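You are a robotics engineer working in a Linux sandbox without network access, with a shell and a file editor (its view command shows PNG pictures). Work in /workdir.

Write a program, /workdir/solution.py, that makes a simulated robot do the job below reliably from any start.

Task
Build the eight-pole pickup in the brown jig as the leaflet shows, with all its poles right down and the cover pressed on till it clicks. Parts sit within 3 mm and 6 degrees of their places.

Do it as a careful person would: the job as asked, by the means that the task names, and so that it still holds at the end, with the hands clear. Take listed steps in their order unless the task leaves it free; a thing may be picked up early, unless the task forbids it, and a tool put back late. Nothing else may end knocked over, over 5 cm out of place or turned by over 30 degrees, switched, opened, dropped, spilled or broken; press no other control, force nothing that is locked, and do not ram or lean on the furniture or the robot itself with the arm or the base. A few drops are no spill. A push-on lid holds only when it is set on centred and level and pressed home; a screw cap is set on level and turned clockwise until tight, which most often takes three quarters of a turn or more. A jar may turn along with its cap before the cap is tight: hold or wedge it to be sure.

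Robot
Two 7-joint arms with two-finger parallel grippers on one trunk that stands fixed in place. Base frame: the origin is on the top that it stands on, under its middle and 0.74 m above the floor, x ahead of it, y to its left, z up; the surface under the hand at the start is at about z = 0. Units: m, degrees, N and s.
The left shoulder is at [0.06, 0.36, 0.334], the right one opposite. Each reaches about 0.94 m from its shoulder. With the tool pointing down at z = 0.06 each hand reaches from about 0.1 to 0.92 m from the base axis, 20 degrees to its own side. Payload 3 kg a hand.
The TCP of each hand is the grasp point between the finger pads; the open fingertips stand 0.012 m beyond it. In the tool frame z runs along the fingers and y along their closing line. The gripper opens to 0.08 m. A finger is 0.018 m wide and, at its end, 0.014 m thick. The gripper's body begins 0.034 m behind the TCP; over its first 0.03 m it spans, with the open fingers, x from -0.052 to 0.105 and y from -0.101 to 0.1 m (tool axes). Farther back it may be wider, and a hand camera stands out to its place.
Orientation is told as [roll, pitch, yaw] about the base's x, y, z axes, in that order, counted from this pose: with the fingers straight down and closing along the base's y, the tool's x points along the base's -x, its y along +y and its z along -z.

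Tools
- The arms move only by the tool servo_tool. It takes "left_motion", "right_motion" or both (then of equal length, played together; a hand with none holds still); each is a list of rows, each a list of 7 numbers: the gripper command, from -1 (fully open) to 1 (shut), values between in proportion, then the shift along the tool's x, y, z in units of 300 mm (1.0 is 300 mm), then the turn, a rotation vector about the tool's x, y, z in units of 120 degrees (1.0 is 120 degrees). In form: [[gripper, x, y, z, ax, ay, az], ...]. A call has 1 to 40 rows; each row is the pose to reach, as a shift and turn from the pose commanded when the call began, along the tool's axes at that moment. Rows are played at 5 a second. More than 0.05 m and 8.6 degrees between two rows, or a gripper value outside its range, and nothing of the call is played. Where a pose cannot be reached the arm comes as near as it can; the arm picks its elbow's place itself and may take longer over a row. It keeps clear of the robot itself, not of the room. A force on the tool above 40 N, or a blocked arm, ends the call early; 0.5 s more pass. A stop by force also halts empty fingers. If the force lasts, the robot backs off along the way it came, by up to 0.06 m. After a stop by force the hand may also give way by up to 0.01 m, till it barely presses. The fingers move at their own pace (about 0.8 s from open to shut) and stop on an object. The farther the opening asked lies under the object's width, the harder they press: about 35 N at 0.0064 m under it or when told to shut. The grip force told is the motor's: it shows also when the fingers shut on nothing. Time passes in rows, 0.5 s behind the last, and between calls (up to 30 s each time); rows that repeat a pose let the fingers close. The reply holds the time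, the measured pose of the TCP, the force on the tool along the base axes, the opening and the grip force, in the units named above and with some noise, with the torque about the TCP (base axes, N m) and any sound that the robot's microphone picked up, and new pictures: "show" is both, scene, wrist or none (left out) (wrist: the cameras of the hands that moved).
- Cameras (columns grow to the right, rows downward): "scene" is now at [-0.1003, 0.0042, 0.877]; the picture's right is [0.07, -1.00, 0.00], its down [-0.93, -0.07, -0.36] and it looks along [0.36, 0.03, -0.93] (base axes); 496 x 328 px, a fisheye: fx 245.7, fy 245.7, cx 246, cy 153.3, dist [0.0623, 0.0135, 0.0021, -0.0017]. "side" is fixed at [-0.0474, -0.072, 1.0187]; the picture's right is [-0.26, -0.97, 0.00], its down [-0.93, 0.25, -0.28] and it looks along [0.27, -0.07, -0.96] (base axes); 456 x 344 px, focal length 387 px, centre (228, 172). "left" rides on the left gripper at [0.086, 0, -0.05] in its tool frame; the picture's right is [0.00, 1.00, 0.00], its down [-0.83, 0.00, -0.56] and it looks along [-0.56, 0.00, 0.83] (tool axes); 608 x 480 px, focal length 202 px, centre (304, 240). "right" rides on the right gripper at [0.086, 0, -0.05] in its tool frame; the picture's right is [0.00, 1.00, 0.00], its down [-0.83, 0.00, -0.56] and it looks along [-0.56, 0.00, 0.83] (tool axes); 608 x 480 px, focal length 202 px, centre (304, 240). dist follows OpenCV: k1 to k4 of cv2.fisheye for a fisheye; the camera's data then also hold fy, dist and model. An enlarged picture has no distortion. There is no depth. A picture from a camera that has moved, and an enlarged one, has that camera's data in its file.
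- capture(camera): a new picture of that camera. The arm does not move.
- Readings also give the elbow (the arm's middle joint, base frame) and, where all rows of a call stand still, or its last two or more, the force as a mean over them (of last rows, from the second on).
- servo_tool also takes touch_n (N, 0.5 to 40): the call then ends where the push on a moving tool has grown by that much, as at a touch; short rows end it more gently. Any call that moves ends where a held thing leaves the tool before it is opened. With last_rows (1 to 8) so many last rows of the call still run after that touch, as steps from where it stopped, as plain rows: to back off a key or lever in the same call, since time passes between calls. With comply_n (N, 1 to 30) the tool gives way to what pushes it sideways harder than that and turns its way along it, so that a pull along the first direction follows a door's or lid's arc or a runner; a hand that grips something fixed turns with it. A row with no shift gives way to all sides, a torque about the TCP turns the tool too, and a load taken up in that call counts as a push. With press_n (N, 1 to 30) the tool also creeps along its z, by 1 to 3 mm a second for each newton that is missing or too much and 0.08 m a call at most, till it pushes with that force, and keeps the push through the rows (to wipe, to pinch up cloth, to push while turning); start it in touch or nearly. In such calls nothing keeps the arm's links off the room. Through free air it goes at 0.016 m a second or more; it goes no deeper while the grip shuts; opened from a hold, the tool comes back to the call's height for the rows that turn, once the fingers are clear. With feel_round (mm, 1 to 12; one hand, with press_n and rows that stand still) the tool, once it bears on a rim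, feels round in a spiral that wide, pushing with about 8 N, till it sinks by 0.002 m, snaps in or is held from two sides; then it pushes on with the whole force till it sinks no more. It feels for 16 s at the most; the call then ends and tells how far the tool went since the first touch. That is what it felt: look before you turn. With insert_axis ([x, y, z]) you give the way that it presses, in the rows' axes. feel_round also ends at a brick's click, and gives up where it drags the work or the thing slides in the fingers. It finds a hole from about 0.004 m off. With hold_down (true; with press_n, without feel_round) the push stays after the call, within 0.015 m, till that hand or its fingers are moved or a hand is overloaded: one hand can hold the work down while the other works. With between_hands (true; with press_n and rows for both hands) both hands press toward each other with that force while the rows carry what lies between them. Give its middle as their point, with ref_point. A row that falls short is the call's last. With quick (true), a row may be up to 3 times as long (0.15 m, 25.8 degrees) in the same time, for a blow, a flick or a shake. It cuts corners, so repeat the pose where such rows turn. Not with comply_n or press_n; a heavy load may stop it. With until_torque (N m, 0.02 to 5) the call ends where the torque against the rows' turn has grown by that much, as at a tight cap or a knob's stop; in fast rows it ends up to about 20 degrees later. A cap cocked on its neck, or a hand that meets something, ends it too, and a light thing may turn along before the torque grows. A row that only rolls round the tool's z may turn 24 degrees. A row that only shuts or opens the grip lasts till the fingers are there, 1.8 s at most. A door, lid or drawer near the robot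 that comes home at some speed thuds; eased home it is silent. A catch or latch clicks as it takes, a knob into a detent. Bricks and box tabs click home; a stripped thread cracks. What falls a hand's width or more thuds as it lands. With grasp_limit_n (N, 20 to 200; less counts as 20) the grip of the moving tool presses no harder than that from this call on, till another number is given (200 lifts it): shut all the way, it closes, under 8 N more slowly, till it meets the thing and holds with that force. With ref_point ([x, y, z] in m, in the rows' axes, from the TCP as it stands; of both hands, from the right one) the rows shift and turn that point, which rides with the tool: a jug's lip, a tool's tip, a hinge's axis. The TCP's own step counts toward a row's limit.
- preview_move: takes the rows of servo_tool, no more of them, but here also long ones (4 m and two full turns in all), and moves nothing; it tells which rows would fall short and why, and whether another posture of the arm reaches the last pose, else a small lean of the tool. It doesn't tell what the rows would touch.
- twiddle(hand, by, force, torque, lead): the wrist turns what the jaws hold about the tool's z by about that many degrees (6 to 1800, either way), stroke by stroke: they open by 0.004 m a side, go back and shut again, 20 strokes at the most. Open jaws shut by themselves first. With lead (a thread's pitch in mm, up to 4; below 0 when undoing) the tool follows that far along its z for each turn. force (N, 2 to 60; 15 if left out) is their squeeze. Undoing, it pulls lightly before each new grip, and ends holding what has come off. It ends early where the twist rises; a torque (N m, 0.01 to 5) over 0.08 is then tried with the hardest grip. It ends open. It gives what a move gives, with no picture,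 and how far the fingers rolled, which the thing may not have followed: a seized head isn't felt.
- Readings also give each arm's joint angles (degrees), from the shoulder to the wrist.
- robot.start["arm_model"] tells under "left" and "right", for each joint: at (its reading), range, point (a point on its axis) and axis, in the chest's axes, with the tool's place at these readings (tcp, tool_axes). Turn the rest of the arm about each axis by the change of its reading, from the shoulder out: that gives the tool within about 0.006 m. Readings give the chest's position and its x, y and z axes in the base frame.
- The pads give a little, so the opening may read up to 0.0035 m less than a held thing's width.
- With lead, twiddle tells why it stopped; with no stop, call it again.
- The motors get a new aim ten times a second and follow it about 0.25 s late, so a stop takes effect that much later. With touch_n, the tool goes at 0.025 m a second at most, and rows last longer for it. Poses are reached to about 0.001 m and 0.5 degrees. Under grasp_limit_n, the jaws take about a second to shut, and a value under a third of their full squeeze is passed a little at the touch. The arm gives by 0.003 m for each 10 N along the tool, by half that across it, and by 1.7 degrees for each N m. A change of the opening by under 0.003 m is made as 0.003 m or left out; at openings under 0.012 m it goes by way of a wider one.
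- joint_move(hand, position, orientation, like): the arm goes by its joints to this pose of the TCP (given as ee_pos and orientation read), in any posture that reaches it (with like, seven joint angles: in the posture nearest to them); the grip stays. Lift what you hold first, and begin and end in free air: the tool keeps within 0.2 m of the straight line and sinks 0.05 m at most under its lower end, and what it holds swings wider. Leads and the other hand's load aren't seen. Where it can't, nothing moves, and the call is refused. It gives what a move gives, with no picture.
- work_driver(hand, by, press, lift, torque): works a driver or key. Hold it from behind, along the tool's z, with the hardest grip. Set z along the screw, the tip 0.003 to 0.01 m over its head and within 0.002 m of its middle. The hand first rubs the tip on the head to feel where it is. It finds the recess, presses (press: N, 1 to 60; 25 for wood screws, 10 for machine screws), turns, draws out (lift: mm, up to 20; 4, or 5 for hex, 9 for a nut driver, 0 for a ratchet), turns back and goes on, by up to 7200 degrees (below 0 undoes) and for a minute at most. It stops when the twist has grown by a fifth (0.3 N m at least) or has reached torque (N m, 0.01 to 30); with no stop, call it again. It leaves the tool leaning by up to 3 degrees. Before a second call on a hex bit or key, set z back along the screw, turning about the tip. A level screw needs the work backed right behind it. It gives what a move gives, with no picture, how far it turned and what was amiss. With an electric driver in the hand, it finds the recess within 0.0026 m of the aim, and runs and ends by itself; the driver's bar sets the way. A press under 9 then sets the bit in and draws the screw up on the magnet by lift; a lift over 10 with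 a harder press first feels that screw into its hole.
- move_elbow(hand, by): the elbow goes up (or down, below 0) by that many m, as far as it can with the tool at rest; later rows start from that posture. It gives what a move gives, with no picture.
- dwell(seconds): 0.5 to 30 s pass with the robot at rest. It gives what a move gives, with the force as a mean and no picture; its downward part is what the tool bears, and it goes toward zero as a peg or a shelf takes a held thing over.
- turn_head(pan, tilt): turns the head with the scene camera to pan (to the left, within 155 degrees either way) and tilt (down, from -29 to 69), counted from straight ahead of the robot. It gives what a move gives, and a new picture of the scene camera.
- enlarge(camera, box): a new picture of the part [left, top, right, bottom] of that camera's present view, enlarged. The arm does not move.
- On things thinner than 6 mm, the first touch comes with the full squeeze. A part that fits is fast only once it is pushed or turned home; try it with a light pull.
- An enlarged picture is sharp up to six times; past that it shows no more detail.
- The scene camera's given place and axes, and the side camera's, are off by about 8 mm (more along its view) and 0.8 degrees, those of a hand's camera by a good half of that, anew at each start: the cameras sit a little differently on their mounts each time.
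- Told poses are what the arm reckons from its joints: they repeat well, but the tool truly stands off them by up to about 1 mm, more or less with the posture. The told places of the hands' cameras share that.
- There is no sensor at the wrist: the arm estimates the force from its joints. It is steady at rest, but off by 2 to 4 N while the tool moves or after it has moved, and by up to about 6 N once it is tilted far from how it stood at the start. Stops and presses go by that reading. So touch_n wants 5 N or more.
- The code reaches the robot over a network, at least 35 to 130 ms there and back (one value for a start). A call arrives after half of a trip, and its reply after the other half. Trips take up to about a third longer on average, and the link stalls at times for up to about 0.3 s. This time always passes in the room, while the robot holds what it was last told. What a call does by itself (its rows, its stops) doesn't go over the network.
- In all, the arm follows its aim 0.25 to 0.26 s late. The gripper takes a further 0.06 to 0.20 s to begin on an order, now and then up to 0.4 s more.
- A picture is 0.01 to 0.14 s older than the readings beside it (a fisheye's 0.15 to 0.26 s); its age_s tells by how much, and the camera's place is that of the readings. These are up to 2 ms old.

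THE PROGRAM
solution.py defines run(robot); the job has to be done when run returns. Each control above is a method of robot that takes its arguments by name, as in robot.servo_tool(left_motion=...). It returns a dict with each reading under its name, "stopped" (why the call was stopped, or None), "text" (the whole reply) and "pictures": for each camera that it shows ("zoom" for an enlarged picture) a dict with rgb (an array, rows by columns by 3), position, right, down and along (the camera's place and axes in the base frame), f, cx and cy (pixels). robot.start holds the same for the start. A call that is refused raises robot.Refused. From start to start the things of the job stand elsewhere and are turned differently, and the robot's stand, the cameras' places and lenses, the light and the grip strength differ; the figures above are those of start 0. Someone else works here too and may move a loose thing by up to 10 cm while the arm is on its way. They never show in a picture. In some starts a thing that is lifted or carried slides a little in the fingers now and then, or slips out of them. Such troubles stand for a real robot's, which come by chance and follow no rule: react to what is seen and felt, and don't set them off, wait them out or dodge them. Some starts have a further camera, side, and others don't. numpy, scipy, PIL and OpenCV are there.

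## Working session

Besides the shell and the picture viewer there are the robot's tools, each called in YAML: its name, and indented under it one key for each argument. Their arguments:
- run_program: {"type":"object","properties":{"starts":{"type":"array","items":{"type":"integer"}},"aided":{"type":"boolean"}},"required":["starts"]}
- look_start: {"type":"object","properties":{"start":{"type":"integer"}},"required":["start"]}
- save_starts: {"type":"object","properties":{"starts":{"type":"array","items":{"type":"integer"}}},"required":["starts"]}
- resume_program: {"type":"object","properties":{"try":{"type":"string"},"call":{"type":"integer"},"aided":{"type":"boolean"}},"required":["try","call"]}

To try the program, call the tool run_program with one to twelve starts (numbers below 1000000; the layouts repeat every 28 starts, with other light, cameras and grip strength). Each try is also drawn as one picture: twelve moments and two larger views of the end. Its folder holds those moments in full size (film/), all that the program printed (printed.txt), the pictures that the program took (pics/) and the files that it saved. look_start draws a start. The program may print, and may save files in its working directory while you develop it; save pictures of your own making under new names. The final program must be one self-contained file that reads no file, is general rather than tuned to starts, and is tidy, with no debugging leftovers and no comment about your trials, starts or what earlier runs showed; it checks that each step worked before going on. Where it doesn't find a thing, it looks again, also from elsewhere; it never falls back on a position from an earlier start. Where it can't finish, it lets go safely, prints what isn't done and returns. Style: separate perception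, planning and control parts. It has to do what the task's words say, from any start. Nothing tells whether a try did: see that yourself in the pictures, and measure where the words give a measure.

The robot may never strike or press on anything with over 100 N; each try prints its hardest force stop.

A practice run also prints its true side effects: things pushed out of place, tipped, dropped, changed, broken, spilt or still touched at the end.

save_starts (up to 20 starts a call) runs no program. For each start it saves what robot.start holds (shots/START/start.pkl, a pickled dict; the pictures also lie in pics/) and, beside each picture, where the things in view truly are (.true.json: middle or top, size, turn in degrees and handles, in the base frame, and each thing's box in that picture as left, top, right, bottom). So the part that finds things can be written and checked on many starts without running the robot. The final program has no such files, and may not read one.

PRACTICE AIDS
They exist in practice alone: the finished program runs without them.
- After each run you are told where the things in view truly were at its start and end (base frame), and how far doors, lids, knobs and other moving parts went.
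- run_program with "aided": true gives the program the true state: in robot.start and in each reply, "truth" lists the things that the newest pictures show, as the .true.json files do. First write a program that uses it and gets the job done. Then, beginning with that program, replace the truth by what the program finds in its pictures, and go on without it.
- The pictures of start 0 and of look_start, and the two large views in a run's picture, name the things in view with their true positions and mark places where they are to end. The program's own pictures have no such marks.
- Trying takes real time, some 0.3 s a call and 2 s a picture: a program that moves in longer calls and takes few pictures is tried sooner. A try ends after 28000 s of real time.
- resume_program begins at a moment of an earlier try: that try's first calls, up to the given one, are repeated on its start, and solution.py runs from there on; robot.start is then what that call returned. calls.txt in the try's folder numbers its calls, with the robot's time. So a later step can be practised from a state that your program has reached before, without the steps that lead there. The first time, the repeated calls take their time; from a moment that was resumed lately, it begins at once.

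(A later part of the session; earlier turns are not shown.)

```bash
cd /workdir; cat src/40_survey.py src/50_kinematics.py src/70_control.py
```

```text
# ----------------------------------------------------------------------------- finding things on the bench

@dataclass(eq=False)
class Thing:
    shape: Shape
    pose: np.ndarray
    support: float = 1.0

    @property
    def place(self):
        return transform(self.pose, (0, 0, self.shape.size[2] / 2))

    @property
    def hull(self):
        return self.shape.hull.placed(self.pose)

    @property
    def solids(self):
        return self.shape.solids_at(self.pose)


def joined(tiles):
    """Rows of adjoining pictures as one, with their exposures evened out."""
    def matched(tile, edge, neighbour):
        return tile * np.median((neighbour + 1) / (edge + 1), axis=0)

    rows = []
    for row in tiles:
        strip = row[0].astype(np.float32)
        for tile in row[1:]:
            strip = np.hstack([strip, matched(tile, tile[:, :2].mean(axis=1), strip[:, -2:].mean(axis=1))])
        rows.append(matched(strip, strip[:2].mean(axis=0), rows[-1][-2:].mean(axis=0)) if rows else strip)
    return np.vstack(rows).clip(0, 255).astype(np.uint8)


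class TopView:
    """A stretch of the bench as the given views show it from above, at any height."""

    def __init__(self, views, low, high, step=1.0):
        self.views, self.low, self.step = views, np.array(low, float), step
        self.cells = tuple(np.ceil((np.array(high) - low) / step).astype(int))
        self._fields = {}

    def points(self, z, stride=1):
        xs, ys = (self.low[k] + self.step * np.arange(0, self.cells[k], stride) for k in (0, 1))
        return np.stack(np.broadcast_arrays(xs[:, None], ys[None, :], float(z)), axis=-1)

    def picture(self, view, z, fineness=1):
        """The view's colours on this plane."""
        step = self.step / fineness
        corner = self.low - (self.step - step) / 2
        plane = np.array([[0, step, corner[0]], [step, 0, corner[1]], [0, 0, z]]) - np.outer(view.eye, (0, 0, 1))
        lens = np.array([[view.focal, 0, view.centre[0]], [0, view.focal, view.centre[1]], [0, 0, 1]])
        return cv2.warpPerspective(view.rgb, lens @ view.pose[:3, :3].T @ plane,
                                   (self.cells[1] * fineness, self.cells[0] * fineness),
                                   flags=cv2.INTER_LINEAR | cv2.WARP_INVERSE_MAP, borderMode=cv2.BORDER_REPLICATE)

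    def shown(self, view, z):
        points = self.points(z, 4)
        seen = view.sees(points.reshape(-1, 3)).reshape(points.shape[:2])
        return np.kron(ndimage.minimum_filter(seen, 2), np.ones((4, 4), bool))[:self.cells[0], :self.cells[1]]

    def field(self, z):
        """Edge directions on this plane, as complex doubled angles, averaged over the views."""
        if z not in self._fields:
            total, count = np.zeros((*self.cells, 2), np.float32), np.zeros(self.cells, np.float32)
            for view in self.views:
                shown = self.shown(view, z)
                field = cv2.resize(edge_field(self.picture(view, z, 2)), self.cells[::-1], interpolation=cv2.INTER_AREA)
                total += field * shown[..., None]
                count += shown
            self._fields[z] = (total[..., 0] - 1j * total[..., 1]) / -np.maximum(count, min(2, len(self.views)))
        return self._fields[z]

    def covered(self, solids, margin=0.0):
        """Which cells lie under these solids."""
        mask = np.zeros(self.cells, np.uint8)
        for solid in solids:
            cells = ((solid.corners[:, 1::-1] - self.low[::-1]) / self.step).round().astype(np.int32)
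            cv2.fillConvexPoly(mask, cv2.convexHull(cells), 1)
        return cv2.distanceTransform(1 - mask, cv2.DIST_L2, 3) * self.step <= margin

    def likely_poses(self, shape, rest, count, taken=()):
        """Where the edges that the shape shows from above, resting so, match best."""
        eye = np.array([1.0, 1.0, 5000.0])
        local, tangents = shape.edges_seen_from(transform(inverse(rest), eye))
        points, tangents = transform(rest, local), tangents @ rest[:3, :3].T
        seen = (np.abs(tangents[:, 2]) < 0.5) & (points[:, 2] > 0.3 * points[:, 2].max())
        for solid in shape.solids_at(rest):
            seen &= ~solid.hides(points, eye, -0.15)
        levels = 2 * np.round(points[:, 2] / 2)
        levels = [(z, seen & (levels == z)) for z in np.unique(levels) if (seen & (levels == z)).sum() > seen.sum() / 5]
        places, doubled = points[:, 0] + 1j * points[:, 1], -(tangents[:, 0] + 1j * tangents[:, 1]) ** 2
        radius = np.abs(places).max()
        size = [fft.next_fast_len(int(n + radius / self.step) + 2) for n in self.cells]
        spectra = [fft.fft2(ndimage.gaussian_filter(self.field(z), 0.8), size) for z, _ in levels]
        best, best_yaw = np.full(self.cells, -np.inf), np.zeros(self.cells)
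        for yaw in np.linspace(0, np.pi, int(np.pi * radius / 2 / self.step) if radius > 6 else 1, endpoint=False):
            product = 0
            for spectrum, (_, chosen) in zip(spectra, levels):
                cells, stencil = places[chosen] * np.exp(1j * yaw) / self.step, np.zeros(size, np.complex64)
                np.add.at(stencil, (cells.real.round().astype(int), cells.imag.round().astype(int)),
                          doubled[chosen] * np.exp(2j * yaw))
                product = product + spectrum * fft.fft2(stencil).conj()
            score = fft.ifft2(product).real[:self.cells[0], :self.cells[1]]
            best_yaw[score > best] = np.degrees(yaw)
            best = np.maximum(best, score)
        best[self.covered(taken, 3.0)] = -np.inf
        peaks = np.argwhere((best == ndimage.maximum_filter(best, int(9 / self.step))) & (best > 0))
        peaks = sorted(map(tuple, peaks), key=lambda peak: -best[peak])[:count]
        return [motion(*(self.low + self.step * np.array(peak)), rz=best_yaw[peak]) @ rest for peak in peaks]


def on_table(pose, shift, turn, height=0.5):
    """Span or leeway, in a resting thing's own axes, for a shift and a turn on the table."""
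    upright = np.abs(pose[2, :3])
    return np.r_[shift + (height - shift) * upright, 0.02 + turn * upright]


def find(top, shape, things, obstacles=(), most=1, rest=np.eye(4), least=0.4):
    """Up to so many things of this shape, apart from those that are known."""
    taken, found = [*(thing.hull for thing in things), *obstacles], []
    screens = [thing.hull for thing in things]
    turn = 0.0 if shape is POLE and tilt_of(rest) < 1 else 3.0
    for guess in top.likely_poses(shape, rest, 3 + 4 * most, taken):
        near = [solid for solid in screens if solid.distance(guess[:3, 3]) < 50 + shape.size[0] / 2]
        fit = locate(shape, guess, top.views, on_table(guess, 1.5, turn / 2, 0), on_table(guess, 2, turn), near)
        found.append(Thing(shape, fit.pose, fit.support * min(1.0, fit.count / len(shape.points))))
    chosen = []
    for thing in sorted(found, key=lambda thing: -thing.support):
        apart = all(thing.hull.separation(other.hull) > -2 for other in [*things, *chosen])
        if apart and thing.support >= least and len(chosen) < most:
            chosen.append(thing)
    return chosen


def find_leaflets(views):
    """The standing cards beyond the work."""
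    xs, ys, yaws = np.arange(440, 700, 6.0), np.arange(-1000, 300, 8.0), np.arange(-12, 13, 2.0)
    places = np.stack(np.broadcast_arrays(xs[:, None], ys[None, :], 0.0), axis=-1).reshape(-1, 1, 3)
    scores = np.zeros((len(yaws), len(places)))
    for score, yaw in zip(scores, yaws):
        points = transform(motion(rz=yaw), LEAFLET.points[::2])
        tangents = transform(motion(rz=yaw), LEAFLET.tangents[::2])
        for view in views:
            pixels = view.project(places + points)
            along = unit(view.project(places + points + tangents) - pixels)
            values = sample(view.field(1.5), pixels) * view.holds(pixels)[..., None]
            score -= (values[..., 0] * (along[..., 0] ** 2 - along[..., 1] ** 2)
                      + values[..., 1] * 2 * along[..., 0] * along[..., 1]).sum(axis=1)
    best = scores.max(axis=0).reshape(len(xs), len(ys))
    peaks = np.flatnonzero(best == ndimage.maximum_filter(best, 5))
    fits = []
    for peak in sorted(peaks, key=lambda peak: -best.flat[peak])[:20]:
        guess = motion(*places[peak, 0], rz=yaws[scores[:, peak].argmax()])
        fits.append(locate(LEAFLET, guess, views, (5, 6, 0, 0, 0, 1.5), (5, 6, 0.5, 0.02, 0.02, 2)))
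    leaflets = []
    for fit in sorted(fits, key=lambda fit: -fit.support * np.sqrt(fit.count)):
        leaflet = Thing(LEAFLET, fit.pose, fit.support)
        if fit.support > 0.3 and all(leaflet.hull.separation(other.hull) > -5 for other in leaflets):
            leaflets.append(leaflet)
    return leaflets


def find_bystanders(views, things):
    """Solids round whatever else stands on the bench in a colour unlike its wood."""
    top = TopView(views, (40, -850), (520, 260), 2.0)
    votes, seen = np.zeros(top.cells), np.zeros(top.cells)
    for view in views:
        colours = np.log(top.picture(view, 40).astype(np.float32) + 8)
        tint, shown = colours[..., :1] - colours[..., 1:], top.shown(view, 40)
        odd = np.abs(tint - np.median(tint[shown], axis=0))
        votes += shown & ((odd[..., 0] > 0.45) | (odd[..., 1] > 0.8))
        seen += shown
    known = top.covered([thing.hull for thing in things], 8.0)
    mask = ndimage.binary_opening((votes >= np.maximum(0.5 * seen, 1)) & ~known, iterations=2)
    labels, count = ndimage.label(ndimage.binary_dilation(mask, iterations=4))
    heights, solids = np.arange(16, 80, 4), []
    for label in range(1, count + 1):
        region = labels == label
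        if (region & mask).sum() * top.step ** 2 < 600:
            continue
        outline = top.points(0)[region][:, :2]
        outline = cv2.approxPolyDP(cv2.convexHull(outline.astype(np.float32)), 2.0, True)[:, 0]
        height = heights[np.argmax([np.mean(np.abs(top.field(z)[region]) ** 2) for z in heights])]
        solids.append(Solid.prism(outline, 0, height + 2))
    return solids


# =============================================================================
# Planning: the arms' reach
# =============================================================================

def spin(axis, angles):
    """Rotation matrices about one axis, for an array of angles in radians."""
    cross = np.cross(np.eye(3), axis)
    angles = np.asarray(angles)[..., None, None]
    return np.eye(3) + np.sin(angles) * cross + (1 - np.cos(angles)) * cross @ cross


def turned(rotations, vectors):
    return (rotations @ np.asarray(vectors)[..., None])[..., 0]


def angle_about(axis, start, end):
    return np.arctan2(np.cross(start, end) @ axis, (start * end).sum(axis=-1) - (start @ axis) * (end @ axis))


def two_turns(outer, inner, start, end, branch):
    """Angles about two square axes, the inner one first, that take start to end; NaN if none do."""
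    along_outer, along_inner = end @ outer, start @ inner
    rest = (start * start).sum(axis=-1) - along_outer ** 2 - along_inner ** 2
    across = branch * np.sqrt(np.where(rest >= 0, rest, np.nan))
    middle = along_outer[..., None] * outer + along_inner[..., None] * inner + across[..., None] * np.cross(outer, inner)
    return angle_about(outer, middle, end), angle_about(inner, start, middle)


class Linkage:
    """Kinematics of one arm, from the model that the robot tells."""

    def __init__(self, start, hand):
        model = start["arm_model"][hand]
        chest = frame(np.array(start["chest axes"]).T, 1000 * np.array(start["chest position"]))
        self.rest, self.limits = np.array(model["at"]), np.array(model["range"])
        self.points = transform(chest, 1000 * np.array(model["point"]))
        self.axes = unit(np.array(model["axis"]) @ chest[:3, :3].T)
        tool = Rotation.from_matrix(np.array(model["tool_axes"]).T).as_matrix()
        self.tool = chest @ frame(tool, 1000 * np.array(model["tcp"]))
        self.shoulder = self.points[1]

    def postures(self, tool):
        """All postures that put the tool there, with the last joint in steps of four degrees."""
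        shoulder, elbow, wrist, flange = self.points[[1, 3, 5, 6]]
        last = np.radians(np.arange(*self.limits[6], 4.0) - self.rest[6])
        last, wrist_branch, shoulder_branch = (grid.ravel() for grid in np.meshgrid(last, (-1, 1), (-1, 1)))
        move = tool @ inverse(self.tool)
        rotation = move[:3, :3] @ spin(self.axes[6], -last)
        reach = transform(move, flange) + turned(rotation, wrist - flange) - shoulder
        upper, fore = shoulder - elbow, wrist - elbow
        cosine = (upper @ upper + fore @ fore - (reach ** 2).sum(axis=1)) / (
            2 * np.linalg.norm(upper) * np.linalg.norm(fore))
        opened = angle_about(self.axes[3], fore, upper)
        bend = opened - np.sign(opened) * np.arccos(np.where(np.abs(cosine) <= 1, cosine, np.nan))
        back = elbow + turned(spin(self.axes[3], -bend), upper) - wrist
        roll, pitch = two_turns(self.axes[4], self.axes[5], turned(rotation.transpose(0, 2, 1), -reach), back,
                                wrist_branch)
        ball = rotation @ spin(self.axes[5], -pitch) @ spin(self.axes[4], -roll) @ spin(self.axes[3], -bend)
        pan, lift = two_turns(self.axes[0], self.axes[1], np.tile(self.axes[2], (len(last), 1)), ball @ self.axes[2],
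                              shoulder_branch)
        twisted = spin(self.axes[1], -lift) @ spin(self.axes[0], -pan) @ ball @ self.axes[1]
        twist = angle_about(self.axes[2], self.axes[1], twisted)
        joints = self.rest + np.degrees(np.stack([pan, lift, twist, bend, roll, pitch, last], axis=1))
        middle = self.limits.mean(axis=1)
        joints = (joints - middle + 180) % 360 - 180 + middle
        return joints[self.slack(joints) > 0]

    def slack(self, joints):
        """Degrees left to the nearest joint limit."""
        return np.minimum(joints - self.limits[:, 0], self.limits[:, 1] - joints).min(axis=-1)

    def skeleton(self, joints):
        """The joints' places and the tool's pose, for an array of postures."""
        joints = np.atleast_2d(joints)
        rotation, shift = np.tile(np.eye(3), (len(joints), 1, 1)), np.zeros((len(joints), 3))
        places = []
        for point, axis, angles in zip(self.points, self.axes, np.radians(joints - self.rest).T):
            places.append(rotation @ point + shift)
            rotation = rotation @ spin(axis, angles)
            shift = places[-1] - rotation @ point
        moves = np.tile(np.eye(4), (len(joints), 1, 1))
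        moves[:, :3, :3], moves[:, :3, 3] = rotation, shift
        return np.stack(places, axis=1), moves @ self.tool


# =============================================================================
# Control
# =============================================================================

def tool_pose(x, y, z, yaw=0.0, pitch=0.0):
    """A tool that points down; a pitch above zero leans the hand away from its camera's side."""
    return motion(x, y, z, rz=yaw) @ frame(POINTING_DOWN, (0, 0, 0)) @ motion(ry=pitch)


class Arm:
    """One arm with its gripper and its camera."""

    def __init__(self, robot, hand):
        self.robot, self.hand = robot, hand
        self.linkage = Linkage(robot.start, hand)
        self.reply = robot.start
        self.aim, self.landings = self.pose, 10
        self.asked_opening = WIDE_OPEN
        self.mount = CAMERA_MOUNT

    # ------------------------------------------------------------------------- readings

    def reading(self, name):
        return np.array(self.reply[f"{self.hand}_{name}"], float)

    @property
    def pose(self):
        rotation = Rotation.from_euler("xyz", self.reading("orientation"), degrees=True).as_matrix()
        return frame(rotation @ POINTING_DOWN, 1000 * self.reading("ee_pos"))

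    @property
    def opening(self):
        return 1000 * float(self.reading("grip_width"))

    @property
    def joints(self):
        return self.reading("joint angles")

    @property
    def force(self):
        return self.reading("contact_force")

    # ------------------------------------------------------------------------- moving

    def rows(self, poses):
        grip = float(np.clip(1 - 2 * self.asked_opening / WIDE_OPEN, -1, 1))
        return [[grip, *map(float, motion_of(inverse(self.aim) @ pose) / np.repeat((300, 120), 3))] for pose in poses]

    def steps(self, path, stride, turn=7.5):
        poses = []
        for start, end in zip([self.aim, *path], path):
            distance, angle = gap_between(start, end)
            count = int(max(distance / stride, angle / turn)) + 1
            poses += [blend(start, end, (k + 1) / count) for k in range(count)]
        return poses

    def shortfall(self, path):
        """What the robot says stands in the way of this path, or None."""
        reply = self.robot.preview_move(**{f"{self.hand}_motion": self.rows(self.steps(path, 150, 40))})
        return reply.get(f"{self.hand} hand would fall short")

    def follow(self, path, stride=40.0, opening=None, rest=1, **options):
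        """Plays the path and tells whether the tool got to its end."""
        if opening is not None:
            self.asked_opening = opening
        poses = self.steps(path, stride)
        poses += poses[-1:] * rest
        for first in range(0, len(poses), 40):
            batch = poses[first:first + 40]
            distance, angle = gap_between(self.aim, batch[-1])
            self.reply = self.robot.servo_tool(**{f"{self.hand}_motion": self.rows(batch)}, **options)
            self.aim = batch[-1]
            pressed = "press_n" in options
            missed = np.any(np.array(gap_between(self.aim, self.pose)) > (6, 4)) and not pressed
            if self.reply["stopped"] or missed or pressed:
                self.aim, self.landings = self.pose, 0
            elif distance + angle > 2 and self.force[2] < 5:
                self.landings += 1
                self.aim = blend(self.aim, self.pose, max(1 / self.landings, 0.1))
            if self.reply["stopped"] or missed:
                return False
        return True

    def set_opening(self, opening, **options):
        return self.follow([self.aim], opening=opening, **options)

    def jump(self, goal, like):
        """Goes to the goal by the joints, in the posture nearest to the given one."""
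        orientation = Rotation.from_matrix(goal[:3, :3] @ POINTING_DOWN).as_euler("xyz", degrees=True)
        try:
            self.reply = self.robot.joint_move(hand=self.hand, position=(goal[:3, 3] / 1000).tolist(),
                                               orientation=orientation.tolist(), like=list(map(float, like)))
        except self.robot.Refused:
            return False
        arrived = not self.reply["stopped"] and gap_between(goal, self.pose)[0] < 3
        self.aim, self.landings = (goal, 10) if arrived else (self.pose, 0)
        return arrived

    # ------------------------------------------------------------------------- looking

    def camera(self):
        """The view that the camera has now, without a picture."""
        picture = {"rgb": np.zeros((480, 608, 3), np.uint8), "f": 202.0, "cx": 304.0, "cy": 240.0}
        return self.view_of(picture)

    def view_of(self, picture):
        screens = [solid.placed(self.pose) for solid in hand_solids(self.opening)[:5]]
        return View(picture, self.pose @ self.mount, screens, round(self.opening, 1))

    def enlarged(self, middle, zoom):
        half = np.array([304.0, 240.0]) / zoom
        middle = np.clip(middle, half, (608, 480) - half)
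        box = np.r_[middle - half, middle + half].clip(0, (608, 480, 608, 480))
        return self.view_of(self.robot.enlarge(camera=self.hand, box=box.tolist())["pictures"]["zoom"])

    def overview(self):
        return self.view_of(self.robot.capture(camera=self.hand)["pictures"][self.hand])

    def mosaic(self, point):
        """Four enlarged pictures round this point, joined into one view."""
        middle = np.clip(self.camera().project(np.asarray(point, float)).round(), (152, 120), (456, 360))
        tiles = [[self.enlarged(middle + (du, dv), 4.0) for du in (-76, 76)] for dv in (-60, 60)]
        view = tiles[0][0]
        view.rgb = np.vstack([np.hstack([tile.rgb for tile in row]) for row in tiles])
        return view

    def look_at(self, points):
        """The closest view that holds all these points."""
        pixels = (self.camera().project(np.asarray(points, float)) + 0.5).clip(0, (608, 480))
        low, high = pixels.min(axis=0), pixels.max(axis=0)
        zoom = np.clip(np.min((608, 480) / np.maximum(high - low, 1.0)), 1.0, 6.0)
        return self.enlarged((low + high) / 2, zoom)

    def calibrate(self):
        """Finds how the camera sits on the hand, from the fingers at two openings."""
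        self.mount, views = CAMERA_MOUNT, []
        for opening in (24.0, WIDE_OPEN):
            self.set_opening(opening, rest=4)
            bounds = Solid.box((-18, 18), (-opening / 2 - 32, opening / 2 + 32), (-34, 18)).corners
            view = self.look_at(transform(self.pose, bounds))
            view.pose, view.screens = CAMERA_MOUNT, []
            views.append(view)
        fit = locate(Fingers(), np.eye(4), views, (10, 10, 10, 0, 0, 0), (5, 5, 5, 0.6, 0.6, 0.6))
        self.mount = inverse(fit.pose) @ CAMERA_MOUNT
        return fit.support > 0.55
```

```bash
cd /workdir; cat xutil.py x1.py x2.py; cat t_sv.py; cat dims.py; cat lay.py
```

```text
import pickle
np.set_printoptions(suppress=True,precision=2,linewidth=200)
LOG=[]
STD=('stopped','text','clock','pictures','chest position','chest axes','head pan, tilt','truth')
def extra(r): return {k:v for k,v in r.items() if k not in STD and not k.startswith(('left_','right_')) and 'joints allow' not in k and 'stop' not in k}
def rep(a,tag):
    e=inverse(a.aim)@a.pose
    print(f"{tag} t={a.reply['clock']:.0f} p={a.pose[:3,3]} err={a.pose[:3,3]-a.aim[:3,3]} {motion_of(e)[3:]} F={a.force} w={a.opening:.1f} ff={a.reading('finger_force')} {(a.reply['stopped'] or '')[:90]} {extra(a.reply) or ''}")
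def keep(v,a,tag,**kw):
    LOG.append(dict(tag=tag,hand=a.hand,rgb=v.rgb,f=v.focal,cx=v.centre[0]+.5,cy=v.centre[1]+.5,pose=v.pose,tool=a.pose,opening=a.opening,**kw)); return v
def dump(): pickle.dump(LOG,open('log.pkl','wb'))
def desc(T): return f"({T[0,3]:.2f},{T[1,3]:.2f},{T[2,3]:.2f}) yaw {yaw_of(T):.2f} tilt {motion_of(inverse(flattened(T))@T)[3:5]}"
def bounds(shape,T,m): return transform(T,Solid.box((-shape.size[0]/2-m,shape.size[0]/2+m),(-shape.size[1]/2-m,shape.size[1]/2+m),(0,shape.size[2])).corners)

def see(a,shape,T,span,leeway=None,tag='',screens=()):
    v=keep(a.look_at(bounds(shape,T,6)),a,tag or shape.name,guess=T)
    f=locate(shape,T,[v],span,leeway,screens); print('  see',tag or shape.name,desc(f.pose),f'sup {f.support:.2f} n {f.count}'); return f.pose
def go(a,path,tag,**kw):
    ok=a.follow(path,**kw); rep(a,tag); return ok
def up(T,z): return shifted(T,(0,0,z))
def travel(a,T,z=90):
    p=[up(a.aim,max(0,z-a.aim[2,3])),up(T,max(0,z-T[2,3])),T]
    s=a.shortfall(p)
    if s: print('SHORT',s)
    go(a,p,'travel')
def pick(a,shape,T,yaw,z,w,dx=0,pitch=0):
    def grasp(T):
        y=yaw if shape is POLE else yaw+(yaw_of(T)-yaw+90)%180-90
        return motion(T[0,3],T[1,3],rz=y)@tool_pose(dx,0,z,0,pitch)
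    a.asked_opening=w+10
    travel(a,up(grasp(T),35)); sp=(3,3,0,0,0,0 if shape is POLE else 3)
    T=see(a,shape,T,sp,(3,3,.4,.05,.05,3 if shape is not POLE else .01)); G=grasp(T)
    go(a,[G],'down',touch_n=8,stride=8); a.set_opening(0,rest=5); rep(a,'shut')
    held=inverse(a.pose)@T; go(a,[up(a.aim,30)],'lift')
    H=see(a,shape,a.pose@held,(2,.5,2,0,3,0),(2,.5,.5,.3,3,.3),'held '+shape.name); print('  held change',motion_of(inverse(a.pose)@H@inverse(held)))
    return inverse(a.pose)@H
def place(a,shape,held,target,hover,depth,opening,release=True):
    G=target@inverse(held); travel(a,up(G,hover+15))
    H=see(a,shape,a.pose@held,(2,.5,2,0,3,0),(2,.5,.5,.3,3,.3),'hover '+shape.name); print('  held change',motion_of(inverse(a.pose)@H@inverse(held)))
    held=inverse(a.pose)@H; G=target@inverse(held)
    for k in range(5):
        a.follow([up(G,hover+4),up(G,hover)],stride=6); e=(a.pose[:3,3]-G[:3,3])[:2]; print('     hover off',e)
        if np.linalg.norm(e)<.4: break
        G2=shifted(G,(*-e*.5,0))
    ok=go(a,[up(G,depth)],f'descend',touch_n=6,stride=3)
    print('     part off',(a.pose@held)[:3,3]-target[:3,3])
    if not release: return
    a.set_opening(opening,rest=4); rep(a,'open'); go(a,[up(a.aim,30)],'up')
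    return see(a,shape,target,(1.5,1.5,3,0,0,0),(2,2,3,1,1,2),'placed '+shape.name)
def tap(a,T,z,yaw,w=0,n=8):
    a.set_opening(w,rest=3); G=tool_pose(T[0,3],T[1,3],z+12,yaw); go(a,[up(G,25),up(G,12)],'over')
    go(a,[up(G,-4)],'tap',touch_n=n,stride=2); print('     tap off',a.pose[2,3]-G[2,3]); go(a,[up(G,30)],'up')
def run(robot):
  try:
    L,R=Arm(robot,'left'),Arm(robot,'right')
    print(R.jump(tool_pose(200,-760,420,0),[-70,0,0,100,0,80,-70])); rep(R,'park')
    a=L; go(a,[tool_pose(330,-195,320)],'mid'); print(a.calibrate(),motion_of(a.mount@inverse(CAMERA_MOUNT)))
    travel(a,tool_pose(326,-195,90,-90)); J=see(a,JIG,motion(326,-195,0,rz=-90),(4,4,0,0,0,3),(4,4,1,.05,.05,3))
    # drag test
    a.asked_opening=36; travel(a,tool_pose(225.4,-43.2,32,1.7+90-180)); 
    go(a,[up(a.aim,-12)],'touch',touch_n=5,stride=3)
    p=a.aim; go(a,[motion(p[0,3]-15,p[1,3],p[2,3],rz=-30)@frame(p[:3,:3],(0,0,0))],'drag',press_n=8,stride=3)
    go(a,[up(a.aim,40)],'up'); 
    C=see(a,COIL,motion(215,-43,0,rz=-18),(12,8,0,0,0,14),(12,8,.4,.05,.05,14))
    held=pick(a,BASEPLATE,motion(246.8,-259.7,0,rz=130.3-180),-49.7,13,46.6,-6)
    B=place(a,BASEPLATE,held,J@motion(z=14),5,-2,56); B=flattened(B,J[2,3]+14)
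    held=pick(a,MAGNET,motion(143.8,-117,0,rz=57.7-180),57.7-180,14.5,11.8)
    place(a,MAGNET,held,B@motion(z=2.2),7,0,18)
    tap(a,B,J[2,3]+22.2,-90)
    held=pick(a,COIL,C,yaw_of(C),18,22.5)
    C1=place(a,COIL,held,B@motion(y=11.8,z=8),12,0,29)
    held=pick(a,COIL,motion(111,-219,0,rz=-109),-109,19,22.5)
    C2=place(a,COIL,held,B@motion(y=-11.8,z=8),12,0,29)
    P=[(236.5,-105.6,-90),(167,-177,-90),(389,-189,0),(435,-35,0),(454,-104,0),(346,-313,-60),(281,-369,-90),(341,-415,-60)]
    for k,(x,y,yaw) in enumerate(P):
        T=flattened((C1,C2)[k//4],J[2,3]+16.2)@motion(x=HOLE_PLACES[k%4])
        held=pick(a,POLE,motion(x,y,0,rz=-90),yaw,26,9.5)
        held=inverse(motion(rz=-90)@tool_pose(0,0,0))@flattened(motion(rz=-90)@tool_pose(0,0,0)@held)@motion(rz=-90-yaw_of(motion(rz=-90)@tool_pose(0,0,0)@held))
        place(a,POLE,held,T,20,11,17)
        if k in (0,5): tap(a,T,T[2,3]+24,-90)
    held=pick(a,COVER,motion(340,-66,0,rz=-5.8),-5.8,16,51.3)
    place(a,COVER,held,B@motion(z=6),22,-2,0,False)
    for n in (10,20,30): go(a,[a.aim],f'press {n}',press_n=n,rest=8); print(a.reply['text'])
    a.set_opening(62,rest=4); go(a,[up(a.aim,50)],'up'); see(a,COVER,B@motion(z=6),(2,2,4,0,0,0),(2,2,4,2,2,2),'placed cover')
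  finally: dump()
import time
def comfy(a,T):
    Q=a.linkage.postures(T); P,_=a.linkage.skeleton(Q)
    return Q[np.argmax(P[:,3,2]+3*np.minimum(a.linkage.slack(Q),30)-0.5*np.abs(Q[:,2]))]
def hop(a,T):
    ok=a.jump(T,comfy(a,T)); print(a.hand,ok,a.pose[:3,3],a.joints,a.reply['clock'])
PARK=dict(left=tool_pose(450,450,420),right=tool_pose(300,-820,420,-45))
def run(robot):
  t0=time.time(); TR=[]
  cap,enl=robot.capture,robot.enlarge
  def capture(**k):
      r=cap(**k); TR.append(r.get('truth')); return r
  robot.capture=capture
  try:
    A={h:Arm(robot,h) for h in HANDS}; TR.append(robot.start.get('truth'))
    for a in A.values(): a.follow([shifted(a.aim,(0,0,max(0,360-a.aim[2,3])))],rest=0)
    hop(A['right'],PARK['right'])
    for h,st in (('left',((200,0),(340,-180))),('right',((350,-540),(250,-360)))):
        a=A[h]
        for k,(x,y) in enumerate(st):
            hop(a,tool_pose(x+50,y,330,0,30))
            if k==0:
                en=a.enlarged
                def e2(m,z): return keep(en(m,z),a,'finger')
                a.enlarged=e2; print('cal',a.calibrate(),motion_of(a.mount@inverse(CAMERA_MOUNT))); del a.enlarged
            keep(a.overview(),a,'wide'); keep(a.mosaic((275,np.clip(y,-360,-250),0)),a,'mosaic')
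        if h=='left': hop(a,PARK[h])
    print('real',time.time()-t0)
  finally: LOG.append(dict(tag='truth',truth=TR)); dump()
import pickle,time,sys,glob,off,lay
from lib import *
np.set_printoptions(suppress=True,precision=2,linewidth=200)
COLS=[Solid.prism(ring(88,60,y,8),0,340) for y in (-360,360)]
def mkview(l):
    rgb=l['rgb']
    if l['tag']=='mosaic' and not l.get('even'): rgb=joined([[rgb[r:r+480,c:c+608] for c in range(0,rgb.shape[1],608)] for r in range(0,rgb.shape[0],480)])
    return View(dict(rgb=rgb,f=l['f'],cx=l['cx'],cy=l['cy']),l['pose'],[s.placed(l['tool']) for s in hand_solids(l['opening'])[:5]]+COLS,round(l['opening'],1))
def load(d):
    L=pickle.load(open(d+'/log.pkl','rb')); T={}
    for tr in L[-1]['truth']:
        for t in (tr or []):
            if 'size' in t: T[t['name'],tuple(t['centre'])]=t
    return [mkview(l) for l in L if l['tag']=='mosaic'],[mkview(l) for l in L if l['tag']=='wide'],list(T.values())
KEY=dict(baseplate='brass',magnet='flat',coil='wound',pole='steel',cover='cream',leaflet='leaflet')
def err(th,T):
    c=[t for t in T if KEY.get(th.shape.name,'?') in t['name']]
    return min(np.linalg.norm(np.array(t['centre'][:2])*1e3-th.place[:2]) for t in c) if c else -1
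if __name__=='__main__':
  ims=[]
  for d in sys.argv[1:]:
    M,W,T=load(d); t0=time.time(); top=TopView(M,(50,-660),(500,40)); things=[]; print(d)
    for shape,n in ((JIG,1),(RACK,1),(COVER,1),(BASEPLATE,1),(COIL,2)):
        f=find(top,shape,things,most=n+1,least=0); print(' ',shape.name,' '.join(f'{t.support:.2f}/{err(t,T):.1f}' for t in f),end=';'); things+=f[:n]
    t1=time.time(); LF=find_leaflets(W); t2=time.time(); B=find_bystanders(W,things+LF); t3=time.time()
    for shape,n in ((MAGNET,1),(POLE,8)):
        f=find(top,shape,things,B+[l.hull for l in LF],most=n+2,least=0); print('\n ',shape.name,' '.join(f'{t.support:.2f}/{err(t,T):.1f}' for t in f),end=';'); things+=f[:n]
    print('\n  leaflets',' '.join(f'{t.place[:2].round()}{t.support:.2f}/{err(t,T):.0f}' for t in LF),'h',[b.high[2] for b in B],'rack',things[1].pose[:3,3],'jig',things[0].pose[:3,3],round(yaw_of(things[0].pose),1),f'time {t1-t0:.1f} {t2-t1:.1f} {t3-t2:.1f} {time.time()-t3:.1f}')
    big=TopView(W,(20,-850),(560,260),1.0); im=np.median([big.picture(v,0) for v in W],axis=0).astype('u1')[:,:,::-1].copy()
    for s in B+[t.hull for t in things+LF]: cv2.polylines(im,[cv2.convexHull((s.corners[:,1::-1]-big.low[::-1]).round().astype('i4'))],True,(0,255,0),1)
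    ims.append(im)
  cv2.imwrite('v/t.png',off.tile(ims,2 if len(ims)<7 else 3,0.9 if len(ims)<7 else .6))
import pickle,sys,numpy as np,cv2,off
from lib import *
HE=pickle.load(open('/tmp/he_b.pkl','rb'))
def view(l,he):
    R,t,f,cx,cy=off.cam(l,he,'tcp'); return View(l['pic'],frame(R,t*1e3))
def jig(d):
    s=Shape('jig',(138,79,14))
    s.add_block(rectangle(d['L'],d['W']),0,d['H'],edges=())
    for sx in (-1,1):
        s.add_line((sx*d['L'],-36,d['H2']),(sx*d['L'],36,d['H2'])); s.add_line((-66,sx*d['W'],d['H2']),(66,sx*d['W'],d['H2']))
        a,b=d['px'],d['ox']; s.add_block(rectangle((b-a)/2,d['oy'],sx*(a+b)/2),d['H'],d['R'],edges=('top','foot'))
    for sx,sy in CORNERS:
        s.add_circle(d['wr'],sx*d['wx'],sy*d['wy'],d['wz'])
        s.add_rod(3.2,sx*d['wx'],sy*d['wy'],14,17.5); s.rods=[]
        s.add_block(rectangle((d['px']-d['gx'])/2,(d['oy']-d['py'])/2,sx*(d['px']+d['gx'])/2,sy*(d['oy']+d['py'])/2),d['H'],d['R'],edges=('top','foot'))
    return s
def base(d):
    s=Shape('base',(90,47,18))
    s.add_block(rectangle(d['L'],d['W']),0,d['T'],edges=('top','foot'))
    for sy in (-1,1):
        s.add_block(rectangle(d['sL'],(d['so']-d['si'])/2,0,sy*(d['so']+d['si'])/2),d['T'],d['sz'],edges=('top','sides'))
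        s.add_block(rectangle(d['ea'],d['eb'],sy*d['ex']),d['T'],d['ez'])
    for sx,sy in CORNERS:
        s.add_rod(d['pr'],sx*d['px'],sy*d['py'],2,15)
        s.add_block(rectangle(d['na'],d['nb'],sx*d['nx'],sy*d['ny']),d['T'],d['nz'])
    return s
def coil(d):
    s=Shape('coil',(88,22,12))
    o=rectangle(d['L'],d['W'],radius=d['r'])
    s.add_block(o,d['H']-d['T'],d['H'],edges=('top','foot')); s.add_block(o,0,d['T'],edges=('top','foot')); s.add_block(rectangle(35,9.5,radius=9),1,11,edges=())
    for i in (-1.5,-.5,.5,1.5): s.add_circle(d['hr'],i*d['p'],0,d['H'])
    for i in (-1,1): s.add_circle(d['er'],i*d['ex'],0,d['H'],12)
    return s
def magnet(d):
    s=Shape('magnet',(66,12,6)); s.add_block(rectangle(d['L'],d['W']),0,d['H'],edges=('top','foot','sides')); return s
def cover(d):
    s=Shape('cover',(94,52,16)); s.add_block(rectangle(d['L'],d['W'],radius=d['r']),0,d['H'],edges=('foot',))
    s.add_loop(rectangle(d['L2'],d['W2'],radius=d['r2']),d['H'])
    for i in (-1.5,-.5,.5,1.5):
        for j in (-1,1): s.add_circle(d['hr'],i*d['p'],j*d['q'],d['H'])
    return s
def pole(d):
    s=Shape('pole',(10,10,24)); s.add_rod(d['r'],0,0,1,23); s.add_circle(d['t'],0,0,d['H'],24); s.add_circle(d['r'],0,0,d['f'],24); return s
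D=dict(jig=(jig,dict(L=69,W=39.5,H=14,H2=13.5,px=45.5,ox=51.5,py=24.25,oy=30.4,gx=16,R=17.5,wr=5.2,wx=61,wy=30.3,wz=14.8),(326,-195,90)),
 base=(base,dict(L=45,W=23.5,T=2,sL=45,so=23.4,si=18.3,sz=8,ea=1.5,eb=5.75,ex=35,ez=6,pr=1.5,px=40,py=11.8,na=2,nb=1.2,nx=19,ny=7.6,nz=5.5),(246,-260,130)),
 coil=(coil,dict(L=44.25,W=11.1,r=9,H=12,T=1.5,hr=5.2,p=19,er=2.1,ex=40.2),(225,-43,2)),
 magnet=(magnet,dict(L=33,W=6,H=6),(143,-117,-122)),
 cover=(cover,dict(L=47,W=26,r=3,L2=46.5,W2=25.5,r2=2.5,H=16,hr=5.67,p=19,q=11.8),(340,-66,-6)),
 pole=(pole,dict(r=4.9,t=4.2,H=24,f=0.8),None))
def drawfit(v,o,offs=None,k=1):
    im=cv2.resize(v.rgb[:,:,::-1],None,fx=k,fy=k,interpolation=cv2.INTER_CUBIC)
    for i,u in enumerate(o.pixels):
        good=offs is None or (offs[1][i]>.3 and abs(offs[0][i])<.8)
        cv2.circle(im,tuple((((u+.5)*k-.5)*16).astype(int)),14,(0,255,0) if good else (255,0,255),-1,cv2.LINE_AA,4)
    return im
if __name__=='__main__':
  L=pickle.load(open('runs/005_start0/log.pkl','rb'))
  name=sys.argv[1]; mk,d,p=D[name]
  V=[view(l,HE[0,'left','tcp']) for l in L if l['tag']==name]
  if p is None:
    c=[t['centre'] for l in L if l['tag']=='pole' for t in l['truth'] if 'pole' in t['name']]; 
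    p=max(((x*1e3,y*1e3,0) for x,y,_ in c),key=lambda q:-np.linalg.norm(V[0].project(np.array([q[0],q[1],12]))-(304,240)))
  V=[v for v in V if len(Outline(v,mk(d),motion(p[0],p[1],0,rz=p[2])).pixels)>40]
  f=locate(mk(d),motion(p[0],p[1],-.5,rz=p[2]),V,(4,4,0,0,0,6*(name!='pole')),(4,4,.5,.05,.05,6)); print(motion_of(f.pose),f.support,f.count)
  poses=[refine(mk(d),f.pose,[v],f.pose,(.4,.4,.4,.1,.1,.1)).pose for v in V]
  keys=list(d); x=np.array([d[k] for k in keys],float); x0=x.copy(); n=len(x); P=f.pose; dv=np.array([(inverse(P)@q)[:3,3] for q in poses])
  for reach,tol in ((5,2),(4,1.5),(3,1),(2,.6),(2,.5),(2,.4),(2,.4)):
    s=mk(dict(zip(keys,x))); rows=[];rhs=[];ws=[]; m=n+6+3*len(V)
    for k,v in enumerate(V):
        Q=P@motion(*dv[k]); o=Outline(v,s,Q); e,c=o.offsets(reach); J=np.zeros((len(e),m)); eye=transform(inverse(Q),v.eye)
        for i in range(n):
            for h in (1e-3,-1e-3):
                y=x.copy(); y[i]+=h; pts=mk(dict(zip(keys,y))).edges_seen_from(eye)[0]
                if len(pts)==len(s.edges_seen_from(eye)[0]): break
            J[:,i]=((v.project(transform(Q,pts[o.index]))-o.pixels)*o.across).sum(1)/h
        S=np.einsum('ni,nij->nj',o.across,o.flow); J[:,n:n+6]=S; J[:,n+6+3*k:n+9+3*k]=S[:,:3]
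        rows.append(J);rhs.append(e);ws.append(c)
    J=np.vstack(rows);e=np.hstack(rhs);c=np.hstack(ws); st=np.zeros(m)
    pr=np.r_[np.full(n,1/.5**2),0,0,1/.1**2,100,100,0,np.full(3*len(V),1/.05**2)]; cur=np.r_[x-x0,0,0,P[2,3]+.5,motion_of(inverse(flattened(P))@P)[3:5],0,dv.ravel()]
    for _ in range(5):
        w=c/(1+((e-J@st)/tol)**2); N=(J.T*w)@J+np.diag(pr+1e-3); st=np.linalg.solve(N,J.T@(w*e)-pr*cur)
    x+=st[:n]; P=P@motion(*st[n:n+6]); dv+=st[n+6:].reshape(-1,3)
  sd=np.sqrt(np.diag(np.linalg.inv(N)))
  print(' '.join(f'{k}={v:.2f}({e:.2f})' for k,v,e in zip(keys,x,sd))); print(motion_of(P),yaw_of(P),dv.std(0),np.mean(c*np.exp(-.5*((e-J@st)/.7)**2)))
  s=mk(dict(zip(keys,x))); ims=[]
  for k in np.linspace(0,len(V)-1,4).astype(int):
    o=Outline(V[k],s,P@motion(*dv[k])); ims.append(drawfit(V[k],o,o.offsets(2),1.5))
  cv2.imwrite(f'v/d_{name}.png',off.tile(ims,2))
import json,glob,numpy as np,cv2,pickle
def things(s):
    T={}
    for ss in (s,s+28):
      for f in glob.glob(f'shots/{ss}/pics/*.true.json'):
        for t in json.load(open(f))['things']:
            k=(t['name'],tuple(t['centre']))
            T[k]=t
      break
    return list(T.values())
def plot(s,sc=500):
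    im=np.full((int(.75*sc),int(1.0*sc),3),235,'u1')
    px=lambda x,y:(int((0.15-y)*sc),int((0.72-x)*sc))
    col={'brass':(0,170,220),'flat':(60,60,60),'wound':(20,70,170),'steel':(200,0,200),'cream':(150,200,150),'pickup':(200,200,200),'carton':(200,200,200)}
    for t in things(s):
        if 'size' not in t: print(s,t); continue
        c=t['centre'];a=np.radians(t.get('yaw',0));L,W=t['size'][0]/2,t['size'][1]/2
        P=[px(c[0]+np.cos(a)*i*L-np.sin(a)*j*W,c[1]+np.sin(a)*i*L+np.cos(a)*j*W) for i,j in((1,1),(1,-1),(-1,-1),(-1,1))]
        cv2.fillPoly(im,[np.array(P)],col.get(t['name'].split()[0],(200,150,100)))
    cv2.circle(im,px(.06,-.36),int(.09*sc),(0,0,0),1);cv2.circle(im,px(.06,-.36),int(.25*sc),(0,0,255),1);cv2.circle(im,px(.06,.36),int(.8*sc),(255,0,0),1);cv2.circle(im,px(0,0),10,(0,0,0),1)
    n=sum('pole' in t['name'] for t in things(s))
    cv2.putText(im,f'{s} np{n}',(5,20),0,.6,(0,0,0),2); cv2.rectangle(im,(0,0),im.shape[1::-1],(0,0,0),1)
    return im
if __name__=='__main__':
    import off
    cv2.imwrite('v/lay_a.png',off.tile([plot(s) for s in range(16)],4))
    cv2.imwrite('v/lay_b.png',off.tile([plot(s) for s in range(16,32)],4))
```

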